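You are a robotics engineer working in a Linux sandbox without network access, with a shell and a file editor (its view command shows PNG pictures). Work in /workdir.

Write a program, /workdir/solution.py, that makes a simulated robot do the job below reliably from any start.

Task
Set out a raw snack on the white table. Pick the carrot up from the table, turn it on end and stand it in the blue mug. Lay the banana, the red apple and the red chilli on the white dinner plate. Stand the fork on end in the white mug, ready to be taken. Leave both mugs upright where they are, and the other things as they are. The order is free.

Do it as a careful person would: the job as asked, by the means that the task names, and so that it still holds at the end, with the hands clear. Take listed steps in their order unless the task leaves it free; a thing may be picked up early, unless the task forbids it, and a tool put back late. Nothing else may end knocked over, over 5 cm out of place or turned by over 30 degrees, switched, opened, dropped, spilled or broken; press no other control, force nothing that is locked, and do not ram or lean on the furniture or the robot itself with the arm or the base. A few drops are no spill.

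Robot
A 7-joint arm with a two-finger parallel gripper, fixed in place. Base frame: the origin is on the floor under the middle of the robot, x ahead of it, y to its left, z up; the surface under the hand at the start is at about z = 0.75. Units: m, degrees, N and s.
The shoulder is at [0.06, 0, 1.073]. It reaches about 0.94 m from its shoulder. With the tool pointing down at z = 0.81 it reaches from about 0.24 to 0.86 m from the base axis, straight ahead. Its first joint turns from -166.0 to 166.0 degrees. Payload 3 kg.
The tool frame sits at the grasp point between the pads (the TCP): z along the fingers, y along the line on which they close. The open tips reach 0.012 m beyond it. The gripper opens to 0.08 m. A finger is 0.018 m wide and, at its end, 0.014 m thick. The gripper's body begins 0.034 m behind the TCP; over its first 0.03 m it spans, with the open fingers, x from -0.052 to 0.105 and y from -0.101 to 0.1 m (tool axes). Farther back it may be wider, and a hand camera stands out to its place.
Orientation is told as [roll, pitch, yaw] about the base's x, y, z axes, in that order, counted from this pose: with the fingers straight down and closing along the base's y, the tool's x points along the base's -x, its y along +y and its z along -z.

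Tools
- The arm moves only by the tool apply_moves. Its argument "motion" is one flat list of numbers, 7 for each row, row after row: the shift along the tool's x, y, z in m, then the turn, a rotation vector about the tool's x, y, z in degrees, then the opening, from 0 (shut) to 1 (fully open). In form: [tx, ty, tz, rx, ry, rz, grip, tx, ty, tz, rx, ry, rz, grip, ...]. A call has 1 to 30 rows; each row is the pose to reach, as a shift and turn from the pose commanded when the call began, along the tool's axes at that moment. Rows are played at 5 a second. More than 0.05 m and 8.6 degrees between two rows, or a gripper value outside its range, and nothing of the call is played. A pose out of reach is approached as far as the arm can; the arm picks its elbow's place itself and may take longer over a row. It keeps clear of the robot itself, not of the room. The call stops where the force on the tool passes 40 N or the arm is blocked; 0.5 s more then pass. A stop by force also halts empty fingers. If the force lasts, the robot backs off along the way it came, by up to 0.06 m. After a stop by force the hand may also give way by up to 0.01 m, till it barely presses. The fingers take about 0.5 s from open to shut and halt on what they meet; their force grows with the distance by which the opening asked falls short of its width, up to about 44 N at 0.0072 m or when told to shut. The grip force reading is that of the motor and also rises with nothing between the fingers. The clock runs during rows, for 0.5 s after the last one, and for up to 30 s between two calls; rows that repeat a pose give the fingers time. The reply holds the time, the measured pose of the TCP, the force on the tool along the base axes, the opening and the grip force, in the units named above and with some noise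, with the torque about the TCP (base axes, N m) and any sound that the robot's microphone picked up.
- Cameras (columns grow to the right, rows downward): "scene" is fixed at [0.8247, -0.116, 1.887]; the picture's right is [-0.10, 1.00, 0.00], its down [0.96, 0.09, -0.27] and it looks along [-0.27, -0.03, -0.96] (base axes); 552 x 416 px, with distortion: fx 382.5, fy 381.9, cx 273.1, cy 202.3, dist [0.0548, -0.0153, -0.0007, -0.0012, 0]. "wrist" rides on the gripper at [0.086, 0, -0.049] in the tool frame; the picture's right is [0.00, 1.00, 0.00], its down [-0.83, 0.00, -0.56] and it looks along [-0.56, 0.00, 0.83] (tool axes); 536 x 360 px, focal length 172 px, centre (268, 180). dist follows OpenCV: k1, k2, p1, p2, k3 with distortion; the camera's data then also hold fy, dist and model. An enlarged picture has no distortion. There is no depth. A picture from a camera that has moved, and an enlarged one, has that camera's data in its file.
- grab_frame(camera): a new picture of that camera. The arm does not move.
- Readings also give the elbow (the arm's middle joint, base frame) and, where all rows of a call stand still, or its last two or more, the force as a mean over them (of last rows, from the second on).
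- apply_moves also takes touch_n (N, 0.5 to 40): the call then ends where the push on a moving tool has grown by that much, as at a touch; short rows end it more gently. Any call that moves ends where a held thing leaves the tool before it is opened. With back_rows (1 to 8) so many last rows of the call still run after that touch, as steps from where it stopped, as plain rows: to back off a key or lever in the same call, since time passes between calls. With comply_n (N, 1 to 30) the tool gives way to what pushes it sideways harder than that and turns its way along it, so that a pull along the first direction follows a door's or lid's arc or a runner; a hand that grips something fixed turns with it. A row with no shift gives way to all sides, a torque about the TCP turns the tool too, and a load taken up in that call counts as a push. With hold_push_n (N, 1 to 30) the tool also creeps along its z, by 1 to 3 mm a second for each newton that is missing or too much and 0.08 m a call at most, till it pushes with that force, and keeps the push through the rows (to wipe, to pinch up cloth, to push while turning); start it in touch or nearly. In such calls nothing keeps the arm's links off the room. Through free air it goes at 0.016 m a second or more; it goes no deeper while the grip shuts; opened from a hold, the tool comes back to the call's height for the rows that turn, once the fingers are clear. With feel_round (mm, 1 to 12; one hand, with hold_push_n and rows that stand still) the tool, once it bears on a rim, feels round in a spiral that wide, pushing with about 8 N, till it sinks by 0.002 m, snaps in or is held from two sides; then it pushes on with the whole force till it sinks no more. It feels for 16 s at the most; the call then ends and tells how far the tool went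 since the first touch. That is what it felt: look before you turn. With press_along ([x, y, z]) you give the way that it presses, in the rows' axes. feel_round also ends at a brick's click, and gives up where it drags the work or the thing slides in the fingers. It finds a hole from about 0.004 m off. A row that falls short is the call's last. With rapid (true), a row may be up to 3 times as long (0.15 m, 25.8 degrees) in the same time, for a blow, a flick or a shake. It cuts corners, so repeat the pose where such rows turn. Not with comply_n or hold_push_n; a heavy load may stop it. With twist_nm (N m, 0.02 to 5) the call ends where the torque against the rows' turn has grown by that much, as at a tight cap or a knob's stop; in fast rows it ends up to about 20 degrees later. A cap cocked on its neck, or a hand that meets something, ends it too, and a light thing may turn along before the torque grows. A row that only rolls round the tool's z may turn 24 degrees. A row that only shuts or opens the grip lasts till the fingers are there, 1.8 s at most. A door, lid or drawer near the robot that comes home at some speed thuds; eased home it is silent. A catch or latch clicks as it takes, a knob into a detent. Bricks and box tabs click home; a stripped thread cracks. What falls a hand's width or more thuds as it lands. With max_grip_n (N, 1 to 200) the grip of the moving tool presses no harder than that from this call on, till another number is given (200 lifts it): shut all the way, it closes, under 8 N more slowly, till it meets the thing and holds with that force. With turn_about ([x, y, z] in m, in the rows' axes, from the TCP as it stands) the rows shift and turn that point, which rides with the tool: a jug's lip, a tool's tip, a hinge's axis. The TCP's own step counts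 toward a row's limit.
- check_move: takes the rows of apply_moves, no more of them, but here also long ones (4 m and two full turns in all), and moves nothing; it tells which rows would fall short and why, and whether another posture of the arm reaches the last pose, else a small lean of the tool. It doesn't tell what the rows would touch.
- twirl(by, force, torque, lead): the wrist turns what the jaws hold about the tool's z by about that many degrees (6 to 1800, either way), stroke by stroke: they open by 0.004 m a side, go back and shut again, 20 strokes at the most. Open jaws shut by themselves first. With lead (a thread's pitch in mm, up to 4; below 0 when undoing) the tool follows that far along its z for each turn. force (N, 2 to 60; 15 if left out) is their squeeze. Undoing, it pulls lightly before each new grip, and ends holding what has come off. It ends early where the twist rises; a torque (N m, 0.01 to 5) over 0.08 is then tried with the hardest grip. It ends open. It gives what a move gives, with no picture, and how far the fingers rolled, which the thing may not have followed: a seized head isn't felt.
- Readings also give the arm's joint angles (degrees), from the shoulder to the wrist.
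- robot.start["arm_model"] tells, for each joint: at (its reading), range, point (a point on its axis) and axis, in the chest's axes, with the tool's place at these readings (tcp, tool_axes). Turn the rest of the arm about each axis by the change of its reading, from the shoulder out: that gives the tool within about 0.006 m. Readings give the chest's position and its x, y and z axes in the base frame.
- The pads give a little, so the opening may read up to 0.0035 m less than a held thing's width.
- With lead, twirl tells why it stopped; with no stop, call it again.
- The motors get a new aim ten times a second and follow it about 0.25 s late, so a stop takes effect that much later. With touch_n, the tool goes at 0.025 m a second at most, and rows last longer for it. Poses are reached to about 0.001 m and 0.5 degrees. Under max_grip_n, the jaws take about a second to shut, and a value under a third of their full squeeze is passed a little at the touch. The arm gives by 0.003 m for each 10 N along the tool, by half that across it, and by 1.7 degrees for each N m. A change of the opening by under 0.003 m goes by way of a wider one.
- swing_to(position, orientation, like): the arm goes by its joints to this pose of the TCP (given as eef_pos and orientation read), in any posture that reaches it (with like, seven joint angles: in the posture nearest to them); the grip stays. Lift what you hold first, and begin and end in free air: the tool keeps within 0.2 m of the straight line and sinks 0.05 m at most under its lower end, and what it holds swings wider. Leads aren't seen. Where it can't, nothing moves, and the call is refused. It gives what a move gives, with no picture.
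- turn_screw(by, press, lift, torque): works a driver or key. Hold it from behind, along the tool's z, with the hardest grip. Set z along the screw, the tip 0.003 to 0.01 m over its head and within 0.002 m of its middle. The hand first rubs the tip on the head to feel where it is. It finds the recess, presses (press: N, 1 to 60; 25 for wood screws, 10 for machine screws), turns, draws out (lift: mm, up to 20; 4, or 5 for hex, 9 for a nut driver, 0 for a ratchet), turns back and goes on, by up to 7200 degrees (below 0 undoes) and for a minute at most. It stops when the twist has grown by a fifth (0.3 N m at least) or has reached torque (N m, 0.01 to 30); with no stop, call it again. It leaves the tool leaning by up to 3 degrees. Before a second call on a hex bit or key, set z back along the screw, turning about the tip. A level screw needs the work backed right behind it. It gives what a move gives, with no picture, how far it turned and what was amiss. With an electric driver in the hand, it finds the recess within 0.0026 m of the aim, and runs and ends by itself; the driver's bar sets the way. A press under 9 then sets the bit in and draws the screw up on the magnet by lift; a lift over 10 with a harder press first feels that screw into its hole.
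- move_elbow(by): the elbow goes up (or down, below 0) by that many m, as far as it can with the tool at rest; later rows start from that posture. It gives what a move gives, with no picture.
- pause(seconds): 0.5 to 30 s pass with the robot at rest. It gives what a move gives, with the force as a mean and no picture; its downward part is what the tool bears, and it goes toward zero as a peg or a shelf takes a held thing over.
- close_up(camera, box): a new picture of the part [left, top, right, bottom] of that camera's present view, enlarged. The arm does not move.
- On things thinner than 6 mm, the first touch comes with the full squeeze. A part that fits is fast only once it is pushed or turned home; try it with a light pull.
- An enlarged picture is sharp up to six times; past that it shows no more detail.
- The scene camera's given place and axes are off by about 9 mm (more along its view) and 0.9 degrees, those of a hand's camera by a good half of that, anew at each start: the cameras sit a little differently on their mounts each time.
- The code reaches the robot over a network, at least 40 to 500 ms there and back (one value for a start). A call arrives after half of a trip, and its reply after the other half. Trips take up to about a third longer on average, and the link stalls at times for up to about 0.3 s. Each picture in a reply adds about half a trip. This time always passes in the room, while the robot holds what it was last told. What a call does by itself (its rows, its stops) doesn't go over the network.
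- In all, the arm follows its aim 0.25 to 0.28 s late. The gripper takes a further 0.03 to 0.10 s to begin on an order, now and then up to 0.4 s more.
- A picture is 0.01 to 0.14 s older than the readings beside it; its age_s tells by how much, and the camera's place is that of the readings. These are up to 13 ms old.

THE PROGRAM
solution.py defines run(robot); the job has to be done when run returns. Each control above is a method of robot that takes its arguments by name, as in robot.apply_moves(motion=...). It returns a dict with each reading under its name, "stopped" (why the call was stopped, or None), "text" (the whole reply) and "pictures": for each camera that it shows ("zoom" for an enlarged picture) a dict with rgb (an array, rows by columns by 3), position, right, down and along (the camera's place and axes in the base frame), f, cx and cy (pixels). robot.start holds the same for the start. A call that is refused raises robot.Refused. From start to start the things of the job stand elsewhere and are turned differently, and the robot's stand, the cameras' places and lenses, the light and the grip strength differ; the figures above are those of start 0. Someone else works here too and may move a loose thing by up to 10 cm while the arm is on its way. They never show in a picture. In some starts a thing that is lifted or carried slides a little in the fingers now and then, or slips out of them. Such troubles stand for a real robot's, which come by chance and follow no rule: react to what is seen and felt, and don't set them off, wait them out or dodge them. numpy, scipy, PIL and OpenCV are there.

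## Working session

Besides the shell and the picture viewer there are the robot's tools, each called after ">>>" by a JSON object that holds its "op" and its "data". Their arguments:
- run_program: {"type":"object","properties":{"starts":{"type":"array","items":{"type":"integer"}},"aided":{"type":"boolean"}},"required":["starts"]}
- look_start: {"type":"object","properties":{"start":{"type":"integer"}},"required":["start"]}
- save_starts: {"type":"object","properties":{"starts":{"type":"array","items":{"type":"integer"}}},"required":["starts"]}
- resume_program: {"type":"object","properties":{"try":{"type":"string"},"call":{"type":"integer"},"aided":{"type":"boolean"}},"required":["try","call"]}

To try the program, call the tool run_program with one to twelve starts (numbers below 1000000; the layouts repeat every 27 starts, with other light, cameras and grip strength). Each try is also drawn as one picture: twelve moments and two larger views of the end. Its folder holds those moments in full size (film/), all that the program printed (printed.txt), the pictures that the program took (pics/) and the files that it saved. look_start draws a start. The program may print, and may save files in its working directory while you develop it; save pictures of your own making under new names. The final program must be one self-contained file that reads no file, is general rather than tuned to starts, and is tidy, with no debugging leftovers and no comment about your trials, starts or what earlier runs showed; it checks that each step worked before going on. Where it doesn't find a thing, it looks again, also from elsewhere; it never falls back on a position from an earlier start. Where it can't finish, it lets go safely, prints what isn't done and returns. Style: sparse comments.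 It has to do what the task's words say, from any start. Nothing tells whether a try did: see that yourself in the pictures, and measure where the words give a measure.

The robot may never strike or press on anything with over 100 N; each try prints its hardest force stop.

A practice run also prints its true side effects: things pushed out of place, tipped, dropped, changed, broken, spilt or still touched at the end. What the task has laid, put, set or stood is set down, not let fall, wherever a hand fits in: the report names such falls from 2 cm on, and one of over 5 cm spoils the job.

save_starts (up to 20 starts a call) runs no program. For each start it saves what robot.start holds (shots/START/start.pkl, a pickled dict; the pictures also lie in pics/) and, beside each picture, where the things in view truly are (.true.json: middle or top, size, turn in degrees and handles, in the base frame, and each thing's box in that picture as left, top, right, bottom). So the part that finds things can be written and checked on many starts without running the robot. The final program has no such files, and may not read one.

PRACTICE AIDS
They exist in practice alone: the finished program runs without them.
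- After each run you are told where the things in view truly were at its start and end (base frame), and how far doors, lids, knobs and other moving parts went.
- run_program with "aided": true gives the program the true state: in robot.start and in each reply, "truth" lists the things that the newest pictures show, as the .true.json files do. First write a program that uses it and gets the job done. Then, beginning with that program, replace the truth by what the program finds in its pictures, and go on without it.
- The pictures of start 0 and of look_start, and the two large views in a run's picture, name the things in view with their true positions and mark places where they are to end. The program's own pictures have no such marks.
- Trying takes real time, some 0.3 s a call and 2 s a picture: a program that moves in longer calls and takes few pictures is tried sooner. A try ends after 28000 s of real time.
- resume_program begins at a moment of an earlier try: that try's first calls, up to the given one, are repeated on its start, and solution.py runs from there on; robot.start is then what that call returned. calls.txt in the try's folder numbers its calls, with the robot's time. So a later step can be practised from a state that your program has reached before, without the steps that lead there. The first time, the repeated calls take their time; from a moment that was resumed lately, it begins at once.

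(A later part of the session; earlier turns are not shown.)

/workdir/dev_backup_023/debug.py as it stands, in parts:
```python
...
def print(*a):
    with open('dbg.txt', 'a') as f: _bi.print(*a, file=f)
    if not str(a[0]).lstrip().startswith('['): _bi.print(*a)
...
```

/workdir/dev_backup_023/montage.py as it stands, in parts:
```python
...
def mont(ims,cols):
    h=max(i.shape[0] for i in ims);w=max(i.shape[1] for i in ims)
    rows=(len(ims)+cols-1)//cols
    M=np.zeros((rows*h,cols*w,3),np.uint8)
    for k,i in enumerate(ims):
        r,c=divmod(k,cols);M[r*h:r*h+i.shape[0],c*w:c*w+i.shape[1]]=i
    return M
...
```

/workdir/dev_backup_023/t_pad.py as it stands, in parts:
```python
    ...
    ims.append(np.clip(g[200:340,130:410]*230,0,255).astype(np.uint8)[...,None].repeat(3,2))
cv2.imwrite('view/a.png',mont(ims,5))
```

```bash
cd /workdir && ls runs/025_start202 runs/025_start202/film | tr '\n' ' '; python3 - <<'EOF'
import cv2,glob,sys,numpy as np
sys.path.insert(0,'dev'); from montage import mont
ims=[]
for s in (202,205):
    fs=sorted((f for f in glob.glob(f'runs/025_start{s}/pics/*.png')),key=lambda f:int(f.split('/')[-1].split('_')[0]))
    for f in fs[-6:-3]:
        im=cv2.imread(f); cv2.putText(im,f'{s} '+f.split('/')[-1],(5,16),0,.55,(0,0,255),2); ims.append(im)
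M=mont(ims,3); s=min(1,1500/M.shape[1]); cv2.imwrite('view/a.png',cv2.resize(M,None,fx=s,fy=s,interpolation=cv2.INTER_AREA))
EOF
```

```text
runs/025_start202: calls.txt film film.png pics printed.txt solution.py  runs/025_start202/film: 00_0s.png 01_32s.png 02_76s.png 03_97s.png 04_120s.png 05_151s.png 06_191s.png 07_227s.png 08_276s.png 09_325s.png 10_410s.png 11_462s.png 
```

View /workdir/view/a.png

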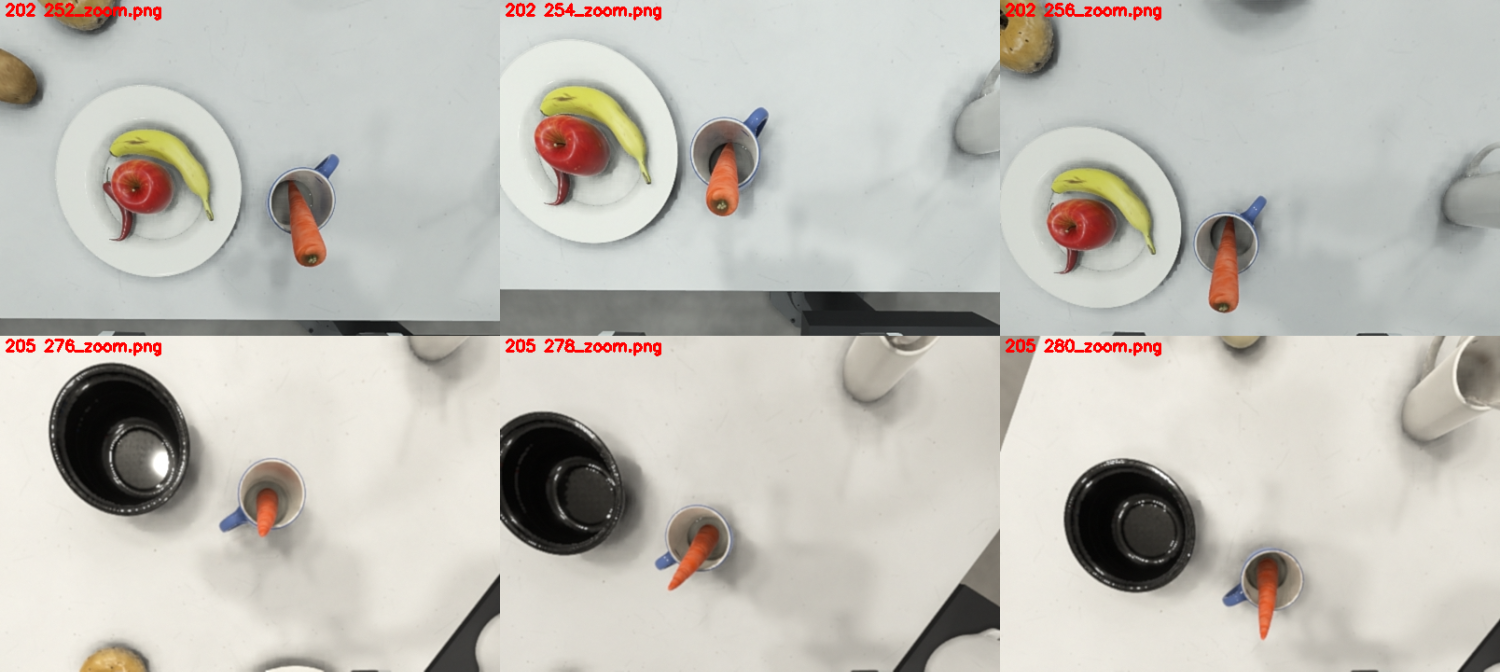

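>>> {"op": "run_program", "data": {"starts": [212,213,214,215,216,217,218,219,220,221,222,223]}}

```text
start 212: the program ran to its end; ended at 417 s after 228 calls; force stops 0; side effects: none; picture: runs/026_start212/film.png
truly, at the start (base frame, m): carrot middle [0.236, -0.237, 0.766], turned 4.0 degrees; mug middle [0.441, -0.511, 0.797], turned 127.0 degrees; banana middle [0.542, -0.695, 0.766]; dinner plate middle [0.704, -0.293, 0.762], turned -95.0 degrees; apple middle [0.037, -0.621, 0.783], turned -139.0 degrees; chilli middle [0.65, -0.652, 0.759], turned 100.0 degrees; fork middle [0.289, -0.308, 0.761], turned 176.0 degrees; mug middle [0.162, -0.483, 0.797], turned -35.0 degrees
truly, at the end (base frame, m): carrot middle [0.463, -0.514, 0.84], turned -136.0 degrees; mug middle [0.441, -0.511, 0.797], turned 127.0 degrees; banana middle [0.687, -0.344, 0.773]; dinner plate middle [0.704, -0.293, 0.762], turned -95.0 degrees; apple middle [0.704, -0.293, 0.789], turned -109.0 degrees; chilli middle [0.689, -0.238, 0.766], turned -6.0 degrees; fork middle [0.167, -0.455, 0.838], turned -133.0 degrees; mug middle [0.162, -0.483, 0.797], turned -35.0 degrees; takeout bowl middle [0.408, -0.769, 0.785], turned -90.0 degrees; onion middle [0.1, -0.78, 0.789], turned -80.0 degrees
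The snack is set out.

start 213: the program ran to its end; ended at 468 s after 260 calls; force stops 0; side effects: none; picture: runs/026_start213/film.png
truly, at the start (base frame, m): carrot middle [0.348, -0.168, 0.766], turned 95.0 degrees; mug middle [0.571, 0.029, 0.797], turned 107.0 degrees; banana middle [0.695, 0.192, 0.766]; dinner plate middle [0.33, 0.274, 0.762], turned -83.0 degrees; apple middle [0.829, -0.094, 0.783], turned -47.0 degrees; chilli middle [0.83, 0.311, 0.759], turned -150.0 degrees; fork middle [0.24, -0.217, 0.761], turned -73.0 degrees; mug middle [0.475, -0.312, 0.797], turned 45.0 degrees; raisin bagel middle [0.66, 0.393, 0.769]; takeout bowl middle [0.769, 0.058, 0.785], turned 0.0 degrees; potato middle [0.549, 0.509, 0.776], turned 70.0 degrees
truly, at the end (base frame, m): carrot middle [0.574, -0.004, 0.84], turned 78.0 degrees; mug middle [0.571, 0.029, 0.797], turned 107.0 degrees; banana middle [0.377, 0.261, 0.773]; dinner plate middle [0.33, 0.274, 0.762], turned -83.0 degrees; apple middle [0.335, 0.272, 0.789], turned 58.0 degrees; chilli middle [0.291, 0.319, 0.766], turned 31.0 degrees; fork middle [0.468, -0.299, 0.838], turned -101.0 degrees; mug middle [0.475, -0.312, 0.797], turned 46.0 degrees; masking tape middle [0.51, -0.51, 0.762], turned 0.0 degrees; onion middle [0.78, -0.25, 0.789], turned 10.0 degrees; potato middle [0.3, -0.449, 0.774], turned 0.0 degrees; hex key middle [0.64, -0.52, 0.752], turned 85.0 degrees
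truly, parts that move: clamp release lever turns from 0 (shut) to 20 (open) degrees: -0 at the start, -0 to -0 on the way, -0 at the end; clamp jaw slides from -27 (shut) to 30 (open) mm: -0.8 at the start, -0.8 to -0.8 on the way, -0.8 at the end
The snack is set out.

start 214: the program ran to its end; ended at 372 s after 202 calls; force stops 0; side effects: none; picture: runs/026_start214/film.png
truly, at the start (base frame, m): carrot middle [0.333, -0.15, 0.766], turned -78.0 degrees; mug middle [0.542, -0.129, 0.797], turned 61.0 degrees; banana middle [0.745, 0.042, 0.766]; dinner plate middle [0.377, 0.151, 0.762], turned 87.0 degrees; apple middle [0.586, -0.444, 0.783], turned -123.0 degrees; chilli middle [0.883, 0.259, 0.759], turned 38.0 degrees; fork middle [0.391, -0.422, 0.761], turned 84.0 degrees; mug middle [0.531, -0.301, 0.797], turned -26.0 degrees
truly, at the end (base frame, m): carrot middle [0.536, -0.13, 0.839], turned -108.0 degrees; mug middle [0.542, -0.129, 0.797], turned 61.0 degrees; banana middle [0.424, 0.137, 0.773]; dinner plate middle [0.377, 0.151, 0.762], turned 87.0 degrees; apple middle [0.372, 0.152, 0.789], turned -49.0 degrees; chilli middle [0.316, 0.164, 0.77], turned -146.0 degrees; fork middle [0.517, -0.266, 0.838], turned -88.0 degrees; mug middle [0.531, -0.301, 0.797], turned -26.0 degrees; onion middle [0.83, -0.4, 0.789], turned 10.0 degrees; takeout bowl middle [0.819, -0.092, 0.785], turned 0.0 degrees
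truly, parts that move: clamp release lever turns from 0 (shut) to 20 (open) degrees: -0 at the start, -0 to -0 on the way, -0 at the end; clamp jaw slides from -27 (shut) to 30 (open) mm: -0.8 at the start, -0.8 to -0.8 on the way, -0.8 at the end
The snack is set out.

start 215: the program ran to its end; ended at 367 s after 201 calls; force stops 0; side effects: none; picture: runs/026_start215/film.png
truly, at the start (base frame, m): carrot middle [0.334, 0.285, 0.766], turned -55.0 degrees; mug middle [0.606, 0.449, 0.797], turned -20.0 degrees; banana middle [0.568, 0.627, 0.766]; dinner plate middle [0.088, 0.557, 0.762], turned -35.0 degrees; apple middle [0.804, 0.214, 0.783], turned -59.0 degrees; chilli middle [0.422, 0.546, 0.759], turned 33.0 degrees; fork middle [0.51, 0.069, 0.761], turned 153.0 degrees; mug middle [0.645, 0.274, 0.797], turned 131.0 degrees; potato middle [0.742, -0.105, 0.774], turned 45.0 degrees
truly, at the end (base frame, m): carrot middle [0.578, 0.468, 0.84], turned -57.0 degrees; mug middle [0.606, 0.449, 0.797], turned -20.0 degrees; banana middle [0.135, 0.579, 0.773]; dinner plate middle [0.088, 0.557, 0.762], turned -35.0 degrees; apple middle [0.088, 0.549, 0.789], turned 31.0 degrees; chilli middle [0.029, 0.56, 0.767], turned 65.0 degrees; fork middle [0.638, 0.281, 0.838], turned -40.0 degrees; mug middle [0.645, 0.274, 0.797], turned 131.0 degrees; potato middle [0.742, -0.105, 0.774], turned 45.0 degrees; onion middle [0.94, 0.375, 0.789], turned 55.0 degrees
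truly, parts that move: clamp release lever turns from 0 (shut) to 20 (open) degrees: -0 at the start, -0 to -0 on the way, -0 at the end
The snack is set out.

start 216: the program ran to its end; ended at 496 s after 231 calls; force stops 0; side effects: none; picture: runs/026_start216/film.png
truly, at the start (base frame, m): carrot middle [0.397, -0.149, 0.766], turned -167.0 degrees; mug middle [0.549, -0.046, 0.797], turned -164.0 degrees; banana middle [0.745, 0.042, 0.766]; dinner plate middle [0.45, 0.16, 0.762], turned 0.0 degrees; apple middle [0.639, -0.445, 0.783], turned 43.0 degrees; chilli middle [0.906, 0.099, 0.759], turned -60.0 degrees; fork middle [0.376, -0.214, 0.761], turned -4.0 degrees; mug middle [0.596, -0.279, 0.797], turned 163.0 degrees
truly, at the end (base frame, m): carrot middle [0.557, -0.025, 0.838], turned -55.0 degrees; mug middle [0.549, -0.046, 0.797], turned -164.0 degrees; banana middle [0.492, 0.136, 0.773]; dinner plate middle [0.45, 0.16, 0.762], turned 0.0 degrees; apple middle [0.444, 0.163, 0.789], turned 73.0 degrees; chilli middle [0.402, 0.157, 0.765], turned -106.0 degrees; fork middle [0.62, -0.259, 0.838], turned -107.0 degrees; mug middle [0.596, -0.279, 0.797], turned 163.0 degrees; onion middle [0.83, -0.4, 0.789], turned 10.0 degrees; takeout bowl middle [0.819, -0.092, 0.785], turned 0.0 degrees; paper cup middle [0.97, -0.38, 0.806], turned 0.0 degrees
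truly, parts that move: clamp jaw slides from -27 (shut) to 30 (open) mm: -0.8 at the start, -0.8 to -0.8 on the way, -0.8 at the end; clamp release lever turns from 0 (shut) to 20 (open) degrees: -0 at the start, -0 to -0 on the way, -0 at the end
carrot: the carrot is not seen where it was
The snack is set out.

start 217: the program ran to its end; ended at 452 s after 204 calls; force stops 0; side effects: none; picture: runs/026_start217/film.png
truly, at the start (base frame, m): carrot middle [0.342, -0.14, 0.766], turned 39.0 degrees; mug middle [0.493, -0.054, 0.797], turned -74.0 degrees; banana middle [0.695, 0.092, 0.766]; dinner plate middle [0.286, 0.183, 0.762], turned 7.0 degrees; apple middle [0.772, -0.216, 0.783], turned 107.0 degrees; chilli middle [0.807, 0.185, 0.759], turned -113.0 degrees; fork middle [0.227, -0.298, 0.761], turned 83.0 degrees; mug middle [0.431, -0.338, 0.797], turned 124.0 degrees
truly, at the end (base frame, m): carrot middle [0.489, -0.019, 0.841], turned -95.0 degrees; mug middle [0.493, -0.054, 0.797], turned -74.0 degrees; banana middle [0.33, 0.204, 0.773]; dinner plate middle [0.286, 0.183, 0.762], turned 7.0 degrees; apple middle [0.282, 0.175, 0.789], turned -103.0 degrees; chilli middle [0.232, 0.199, 0.771], turned 55.0 degrees; fork middle [0.444, -0.327, 0.838], turned -96.0 degrees; mug middle [0.431, -0.338, 0.797], turned 124.0 degrees; onion middle [0.78, -0.35, 0.789], turned 10.0 degrees; potato middle [0.3, -0.549, 0.774], turned 0.0 degrees; masking tape middle [0.51, -0.61, 0.762], turned 0.0 degrees
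truly, parts that move: clamp release lever turns from 0 (shut) to 20 (open) degrees: -0 at the start, -0 to -0 on the way, -0 at the end; clamp jaw slides from -27 (shut) to 30 (open) mm: -0.8 at the start, -0.8 to -0.8 on the way, -0.8 at the end
The snack is set out.

start 218: the program ran to its end; ended at 521 s after 280 calls; force stops 0; side effects: none; picture: runs/026_start218/film.png
truly, at the start (base frame, m): carrot middle [0.383, 0.237, 0.766], turned 33.0 degrees; mug middle [0.64, 0.228, 0.797], turned -58.0 degrees; banana middle [0.745, 0.342, 0.766]; dinner plate middle [0.45, 0.46, 0.762], turned 0.0 degrees; apple middle [0.803, 0.063, 0.783], turned 91.0 degrees; chilli middle [0.8, 0.439, 0.759], turned -169.0 degrees; fork middle [0.305, -0.177, 0.761], turned 33.0 degrees; mug middle [0.593, 0.098, 0.797], turned 8.0 degrees
truly, at the end (base frame, m): carrot middle [0.633, 0.266, 0.837], turned -103.0 degrees; mug middle [0.64, 0.228, 0.797], turned -58.0 degrees; banana middle [0.494, 0.43, 0.773]; dinner plate middle [0.45, 0.46, 0.762], turned 0.0 degrees; apple middle [0.444, 0.454, 0.789], turned -179.0 degrees; chilli middle [0.421, 0.511, 0.766], turned 12.0 degrees; fork middle [0.594, 0.114, 0.838], turned -134.0 degrees; mug middle [0.593, 0.098, 0.797], turned 8.0 degrees; takeout bowl middle [0.819, 0.208, 0.785], turned 0.0 degrees; onion middle [0.83, -0.1, 0.789], turned 10.0 degrees
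truly, parts that move: clamp jaw slides from -27 (shut) to 30 (open) mm: -0.8 at the start, -0.8 to -0.8 on the way, -0.8 at the end; clamp release lever turns from 0 (shut) to 20 (open) degrees: -0 at the start, -0 to -0 on the way, -0 at the end
carrot: the hand met something on its way down
carrot: it slipped out of the fingers
The snack is set out.

start 219: the program ran to its end; ended at 672 s after 324 calls; force stops 0; side effects: none; picture: runs/026_start219/film.png
truly, at the start (base frame, m): carrot middle [0.416, 0.035, 0.766], turned -68.0 degrees; mug middle [0.605, 0.032, 0.797], turned 89.0 degrees; banana middle [0.745, 0.142, 0.766]; dinner plate middle [0.371, 0.303, 0.762], turned -165.0 degrees; apple middle [0.697, -0.325, 0.783], turned -46.0 degrees; chilli middle [0.835, 0.395, 0.759], turned 34.0 degrees; fork middle [0.34, -0.281, 0.761], turned 105.0 degrees; mug middle [0.657, -0.151, 0.797], turned 59.0 degrees; takeout bowl middle [0.819, 0.008, 0.785], turned 0.0 degrees
truly, at the end (base frame, m): carrot middle [0.6, 0.03, 0.841], turned -74.0 degrees; mug middle [0.605, 0.032, 0.797], turned 89.0 degrees; banana middle [0.419, 0.29, 0.773]; dinner plate middle [0.371, 0.303, 0.762], turned -165.0 degrees; apple middle [0.365, 0.298, 0.789], turned 73.0 degrees; chilli middle [0.335, 0.345, 0.767], turned 5.0 degrees; fork middle [0.641, -0.141, 0.838], turned -76.0 degrees; mug middle [0.657, -0.151, 0.797], turned 59.0 degrees; takeout bowl middle [0.819, 0.008, 0.785], turned 0.0 degrees; onion middle [0.83, -0.3, 0.789], turned 10.0 degrees; paper cup middle [0.97, -0.28, 0.806], turned 0.0 degrees
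truly, parts that move: clamp release lever turns from 0 (shut) to 20 (open) degrees: -0 at the start, -0 to -0 on the way, -0 at the end; clamp jaw slides from -27 (shut) to 30 (open) mm: -0.8 at the start, -0.8 to -0.8 on the way, -0.8 at the end
carrot: it slipped out of the fingers
fork: it slipped out of the fingers
fork: it slipped out of the fingers
fork: it slipped out of the fingers
fork: it slipped out of the fingers
The snack is set out.

start 220: the program ran to its end; ended at 451 s after 234 calls; force stops 0; side effects: none; picture: runs/026_start220/film.png
truly, at the start (base frame, m): carrot middle [0.324, 0.36, 0.766], turned -65.0 degrees; mug middle [0.548, 0.35, 0.797], turned 0.0 degrees; banana middle [0.695, 0.492, 0.766]; dinner plate middle [0.325, 0.645, 0.762], turned 4.0 degrees; apple middle [0.526, 0.035, 0.783], turned -3.0 degrees; chilli middle [0.527, 0.462, 0.759], turned -64.0 degrees; fork middle [0.364, -0.02, 0.761], turned -14.0 degrees; mug middle [0.495, 0.213, 0.797], turned -63.0 degrees; onion middle [0.78, 0.05, 0.789], turned 10.0 degrees; masking tape middle [0.51, -0.21, 0.762], turned 0.0 degrees; hex key middle [0.64, -0.22, 0.752], turned 85.0 degrees; potato middle [0.3, -0.149, 0.774], turned 0.0 degrees
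truly, at the end (base frame, m): carrot middle [0.517, 0.361, 0.841], turned -44.0 degrees; mug middle [0.548, 0.35, 0.797], turned 0.0 degrees; banana middle [0.368, 0.616, 0.773]; dinner plate middle [0.325, 0.645, 0.762], turned 4.0 degrees; apple middle [0.319, 0.641, 0.789], turned 27.0 degrees; chilli middle [0.3, 0.697, 0.767], turned -3.0 degrees; fork middle [0.489, 0.256, 0.838], turned -101.0 degrees; mug middle [0.495, 0.213, 0.797], turned -63.0 degrees; takeout bowl middle [0.769, 0.358, 0.785], turned 0.0 degrees; onion middle [0.78, 0.05, 0.789], turned 10.0 degrees
The snack is set out.

start 221: the program ran to its end; ended at 374 s after 202 calls; force stops 0; side effects: none; picture: runs/026_start221/film.png
truly, at the start (base frame, m): carrot middle [0.467, 0.053, 0.766], turned -175.0 degrees; mug middle [0.588, 0.174, 0.797], turned 33.0 degrees; banana middle [0.695, 0.292, 0.766]; dinner plate middle [0.3, 0.408, 0.762], turned 15.0 degrees; apple middle [0.622, 0.0, 0.783], turned 22.0 degrees; chilli middle [0.802, 0.443, 0.759], turned 78.0 degrees; fork middle [0.298, -0.215, 0.761], turned -2.0 degrees; mug middle [0.506, -0.131, 0.797], turned -53.0 degrees
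truly, at the end (base frame, m): carrot middle [0.557, 0.171, 0.841], turned -27.0 degrees; mug middle [0.588, 0.174, 0.797], turned 33.0 degrees; banana middle [0.287, 0.357, 0.773]; dinner plate middle [0.3, 0.408, 0.762], turned 15.0 degrees; apple middle [0.304, 0.413, 0.789], turned 127.0 degrees; chilli middle [0.291, 0.468, 0.766], turned 5.0 degrees; fork middle [0.496, -0.09, 0.839], turned -84.0 degrees; mug middle [0.506, -0.131, 0.797], turned -53.0 degrees; onion middle [0.78, -0.15, 0.789], turned 10.0 degrees; takeout bowl middle [0.769, 0.158, 0.785], turned 0.0 degrees; masking tape middle [0.51, -0.41, 0.762], turned 0.0 degrees
truly, parts that move: clamp release lever turns from 0 (shut) to 20 (open) degrees: -0 at the start, -0 to -0 on the way, -0 at the end
The snack is set out.

start 222: the program ran to its end; ended at 420 s after 231 calls; force stops 0; side effects: none; picture: runs/026_start222/film.png
truly, at the start (base frame, m): carrot middle [0.381, -0.153, 0.766], turned -18.0 degrees; mug middle [0.666, -0.061, 0.797], turned 102.0 degrees; banana middle [0.745, 0.042, 0.766]; dinner plate middle [0.435, 0.116, 0.762], turned -77.0 degrees; apple middle [0.566, -0.389, 0.783], turned 5.0 degrees; chilli middle [0.85, 0.143, 0.759], turned -165.0 degrees; fork middle [0.286, -0.428, 0.761], turned -92.0 degrees; mug middle [0.634, -0.237, 0.797], turned -28.0 degrees; raisin bagel middle [0.71, 0.243, 0.769]; potato middle [0.599, 0.359, 0.776], turned 70.0 degrees
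truly, at the end (base frame, m): carrot middle [0.664, -0.062, 0.84], turned -73.0 degrees; mug middle [0.666, -0.061, 0.797], turned 102.0 degrees; banana middle [0.452, 0.07, 0.773]; dinner plate middle [0.435, 0.116, 0.762], turned -77.0 degrees; apple middle [0.44, 0.121, 0.789], turned 50.0 degrees; chilli middle [0.468, 0.163, 0.767], turned -59.0 degrees; fork middle [0.627, -0.204, 0.838], turned -114.0 degrees; mug middle [0.634, -0.237, 0.797], turned -27.0 degrees; takeout bowl middle [0.819, -0.092, 0.785], turned 0.0 degrees; onion middle [0.83, -0.4, 0.789], turned 10.0 degrees
truly, parts that move: clamp jaw slides from -27 (shut) to 30 (open) mm: -0.8 at the start, -0.8 to -0.8 on the way, -0.8 at the end; clamp release lever turns from 0 (shut) to 20 (open) degrees: -0 at the start, -0 to -0 on the way, -0 at the end; laptop power button slides from 0 (shut) to 2 (open) mm: -0 at the start, -0 to -0 on the way, -0 at the end
fork: the fork is not seen where it was
The snack is set out.

start 223: the program ran to its end; ended at 374 s after 207 calls; force stops 0; side effects: none; picture: runs/026_start223/film.png
truly, at the start (base frame, m): carrot middle [0.367, -0.179, 0.766], turned 169.0 degrees; mug middle [0.455, -0.006, 0.797], turned -5.0 degrees; banana middle [0.695, 0.092, 0.766]; dinner plate middle [0.4, 0.21, 0.762], turned 0.0 degrees; apple middle [0.591, 0.005, 0.783], turned -118.0 degrees; chilli middle [0.868, 0.205, 0.759], turned -16.0 degrees; fork middle [0.464, -0.406, 0.761], turned -13.0 degrees; mug middle [0.557, -0.203, 0.797], turned -110.0 degrees; potato middle [0.549, 0.409, 0.776], turned 70.0 degrees; wide usb plug middle [0.496, 0.538, 0.753], turned -140.0 degrees
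truly, at the end (base frame, m): carrot middle [0.434, -0.015, 0.839], turned 120.0 degrees; mug middle [0.455, -0.006, 0.797], turned -5.0 degrees; banana middle [0.443, 0.179, 0.773]; dinner plate middle [0.4, 0.21, 0.762], turned 0.0 degrees; apple middle [0.4, 0.209, 0.789], turned -103.0 degrees; chilli middle [0.387, 0.269, 0.765], turned 13.0 degrees; fork middle [0.551, -0.162, 0.839], turned -73.0 degrees; mug middle [0.557, -0.203, 0.797], turned -110.0 degrees; takeout bowl middle [0.769, -0.042, 0.785], turned 0.0 degrees; onion middle [0.78, -0.35, 0.789], turned 10.0 degrees; paper cup middle [0.92, -0.33, 0.806], turned 0.0 degrees
truly, parts that move: clamp release lever turns from 0 (shut) to 20 (open) degrees: -0 at the start, -0 to -0 on the way, -0 at the end; clamp jaw slides from -27 (shut) to 30 (open) mm: -0.8 at the start, -0.8 to -0.8 on the way, -0.8 at the end
The snack is set out.
```

```bash
cd /workdir && cat dev/fp.py; sed -n '165,300p' runs/026_start219/calls.txt | cut -c1-150 | grep -n "max_grip\|grab_frame" | head -40; sed -n '190,196p' runs/026_start219/calls.txt | cut -c1-260
```

```text
# pictures of a run without a log, by call number
import sys,glob,json,numpy as np,cv2
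sys.path.insert(0,'dev'); from montage import mont
def folder(run):
    a,_,b=run.partition(':'); return glob.glob(f'runs/{int(a):03d}_start{b or "*"}')[0]
def files(run):
    d=folder(run)
    calls=[l.split() for l in open(d+'/calls.txt') if l.strip() and l.split()[0].isdigit()]
    idx=[int(c[0]) for c in calls if c[3] in('grab_frame','close_up')]
    fs=sorted((f for f in glob.glob(d+'/pics/*.png') if not f.split('/')[-1].startswith('000_')),key=lambda f:int(f.split('/')[-1].split('_')[0]))
    assert len(idx)==len(fs),(len(idx),len(fs))
    return dict(zip(idx,fs))
if __name__=='__main__':
    F=files(sys.argv[1]); ims=[]
    for i in sys.argv[2:]:
        im=cv2.imread(F[int(i)]); cv2.putText(im,i,(5,20),0,.7,(0,0,255),2); ims.append(im)
    M=mont(ims,4 if len(ims)>6 else 3); s=min(1,1700/M.shape[1]); cv2.imwrite('view/a.png',cv2.resize(M,None,fx=s,fy=s,interpolation=cv2.INTER_AREA))
22:186 391.6 s grab_frame
25:189 399.8 s grab_frame
46:210 437.0 s grab_frame
49:213 444.6 s grab_frame
71:235 499.2 s grab_frame
74:238 506.7 s grab_frame
95:259 546.4 s grab_frame
99:263 555.0 s grab_frame
120:284 595.9 s grab_frame
123:287 603.5 s grab_frame
128:292 614.9 s grab_frame
190 401.4 s apply_moves
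191 403.9 s apply_moves
192 405.1 s apply_moves
193 406.3 s apply_moves
194 407.7 s apply_moves
195 410.0 s apply_moves
196 412.0 s swing_to
```

```bash
cd /workdir && awk '$1>=183 && $1<=294 {printf "%s:%s:%s ", $1,int($2),substr($4,1,2)}' runs/026_start219/calls.txt; echo; python3 dev/fp.py 26:219 189 213 238 263 287 292
```

```text
183:380:cl 184:389:sw 185:391:ap 186:391:gr 187:394:ap 188:399:ap 189:399:gr 190:401:ap 191:403:ap 192:405:ap 193:406:ap 194:407:ap 195:410:ap 196:412:sw 197:412:cl 198:414:ap 199:414:cl 200:416:ap 201:416:cl 202:422:sw 203:422:cl 204:424:ap 205:424:cl 206:426:ap 207:427:cl 208:434:sw 209:436:ap 210:437:gr 211:438:ap 212:444:ap 213:444:gr 214:446:ap 215:448:ap 216:453:ap 217:455:ap 218:456:ap 219:457:ap 220:459:ap 221:462:sw 222:462:cl 223:464:ap 224:464:cl 225:466:ap 226:466:cl 227:472:sw 228:472:cl 229:474:ap 230:474:cl 231:476:ap 232:476:cl 233:497:sw 234:498:ap 235:499:gr 236:501:ap 237:506:ap 238:506:gr 239:508:ap 240:510:ap 241:511:ap 242:513:ap 243:514:ap 244:516:ap 245:519:sw 246:519:cl 247:522:ap 248:522:cl 249:524:ap 250:524:cl 251:530:sw 252:531:cl 253:532:ap 254:533:cl 255:535:ap 256:535:cl 257:544:sw 258:546:ap 259:546:gr 260:548:ap 261:553:ap 262:554:ap 263:555:gr 264:556:ap 265:559:ap 266:560:ap 267:561:ap 268:563:ap 269:565:ap 270:568:sw 271:568:cl 272:571:ap 273:571:cl 274:573:ap 275:573:cl 276:579:sw 277:580:cl 278:581:ap 279:582:cl 280:584:ap 281:585:cl 282:593:sw 283:595:ap 284:595:gr 285:597:ap 286:603:ap 287:603:gr 288:605:ap 289:607:ap 290:611:ap 291:614:ap 292:614:gr 293:617:ap 294:622:ap 
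```

View /workdir/view/a.png

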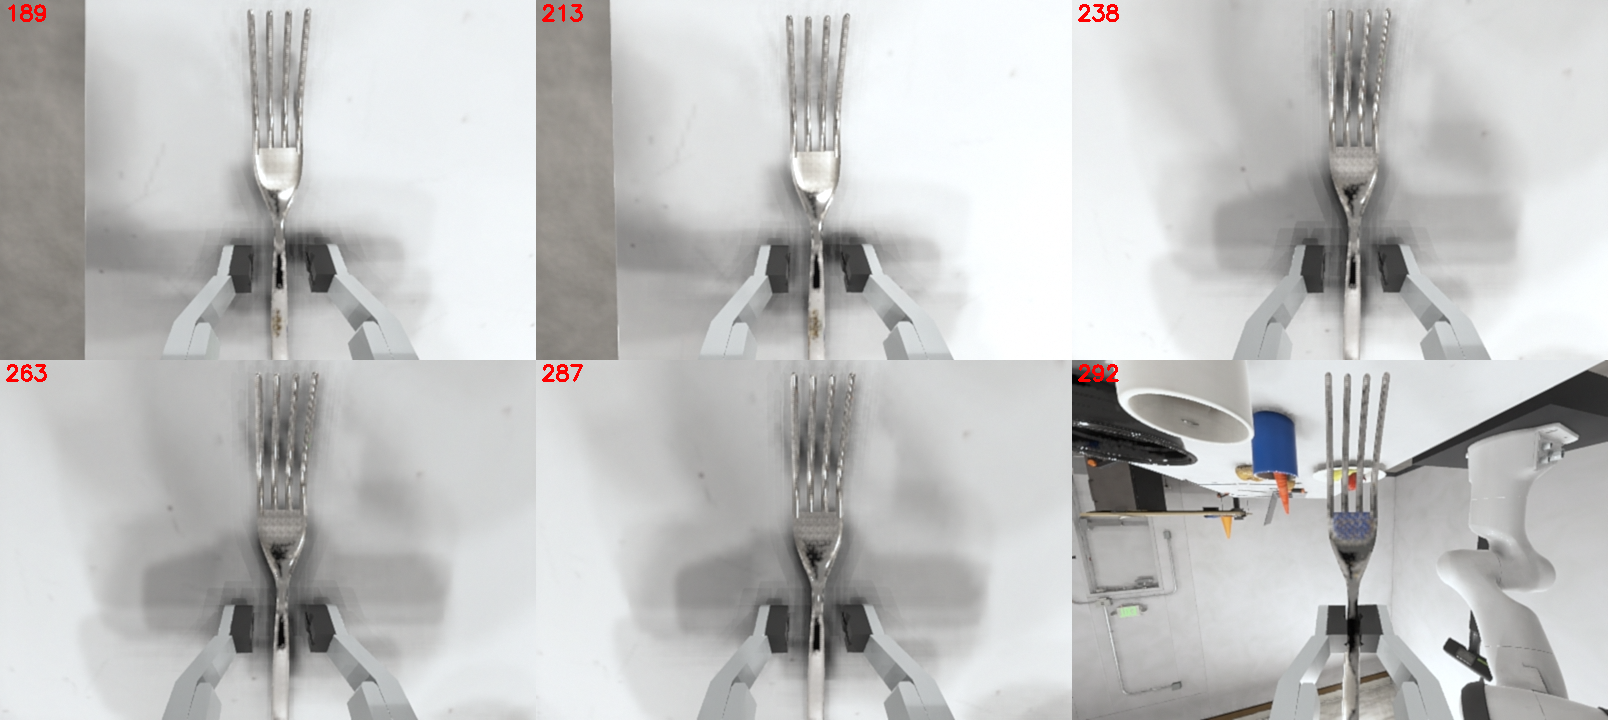

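```bash
cd /workdir && cmp solution.py dev/solution_025.py && cat > solution.py <<'EOF'
import numpy as np
from scipy.spatial.transform import Rotation
def run(robot):
    def axes(r): return Rotation.from_euler("xyz", r["orientation"], degrees=True).as_matrix() @ np.diag([-1., 1, -1])
    def show(tag, r):
        s = robot.grab_frame(camera="wrist")
        f = [t for t in s.get("truth", []) if t["name"] == "fork"]
        print(tag, r["time"], r["eef_pos"][2], r["grip_width"], r["grasp_force"], r.get("stopped"),
              f and np.round(1000 * (np.array(f[0]["centre"]) - r["eef_pos"]) @ axes(r), 1).tolist(), f and f[0]["tilt"])
    r = robot.apply_moves(motion=[0, 0, 0, 0, 0, 0, 0], max_grip_n=40); show("shut", r)
    for k in range(4):
        up = axes(r).T @ [0, 0, 0.018]
        r = robot.apply_moves(motion=[*up, 0, 0, 0, 0, *(2 * up), 0, 0, 0, 0]); show("up", r)
    show("rest", robot.pause(seconds=5))
EOF
```

```text
(no output)
```

>>> {"op": "resume_program", "data": {"try": "026_start219", "call": 189, "aided": true}}

```text
start 219: the program ran to its end; ended at 401 s after 12 calls; force stops 0; side effects: none; picture: runs/027_start219/film.png
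truly, at the start (base frame, m): carrot middle [0.416, 0.035, 0.766], turned -68.0 degrees; mug middle [0.605, 0.032, 0.797], turned 89.0 degrees; banana middle [0.745, 0.142, 0.766]; dinner plate middle [0.371, 0.303, 0.762], turned -165.0 degrees; apple middle [0.697, -0.325, 0.783], turned -46.0 degrees; chilli middle [0.835, 0.395, 0.759], turned 34.0 degrees; fork middle [0.34, -0.281, 0.761], turned 105.0 degrees; mug middle [0.657, -0.151, 0.797], turned 59.0 degrees; takeout bowl middle [0.819, 0.008, 0.785], turned 0.0 degrees
truly, at the end (base frame, m): carrot middle [0.599, 0.03, 0.841], turned -76.0 degrees; mug middle [0.605, 0.032, 0.797], turned 89.0 degrees; banana middle [0.418, 0.289, 0.773]; dinner plate middle [0.371, 0.303, 0.762], turned -165.0 degrees; apple middle [0.365, 0.298, 0.789], turned 73.0 degrees; chilli middle [0.336, 0.345, 0.767], turned 6.0 degrees; fork middle [0.348, -0.3, 0.761], turned 106.0 degrees; mug middle [0.657, -0.151, 0.797], turned 59.0 degrees; potato middle [0.35, -0.499, 0.774], turned 0.0 degrees; masking tape middle [0.56, -0.56, 0.762], turned 0.0 degrees
truly, parts that move: clamp release lever turns from 0 (shut) to 20 (open) degrees: -0 at the start, -0 to -0 on the way, -0 at the end
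shut 387.7 0.7657 0.0069 33.6 None [7.5, -0.2, 7.9] 1
up 389.4 0.8015 0.0069 34.5 None [7.8, -0.5, 7.8] 1
up 391.1 0.837 0.0003 26.4 None [-35.6, 3.3, 67.8] 0
up 392.6 0.8376 0.0003 25.8 stopped in row 1: the held thing left the tool; the commanded pose is now the measured one [-36.2, 3.4, 68.2] 0
up 394.3 0.8731 0.0003 26.5 None [-48.6, 3.9, 101.5] 0
rest 400.6 0.8728 0.0003 25.6 None [-48.6, 3.7, 101.1] 0
```

```bash
cd /workdir && cp dev/solution_025.py solution.py && wc -l solution.py
```

```text
1519 solution.py
```

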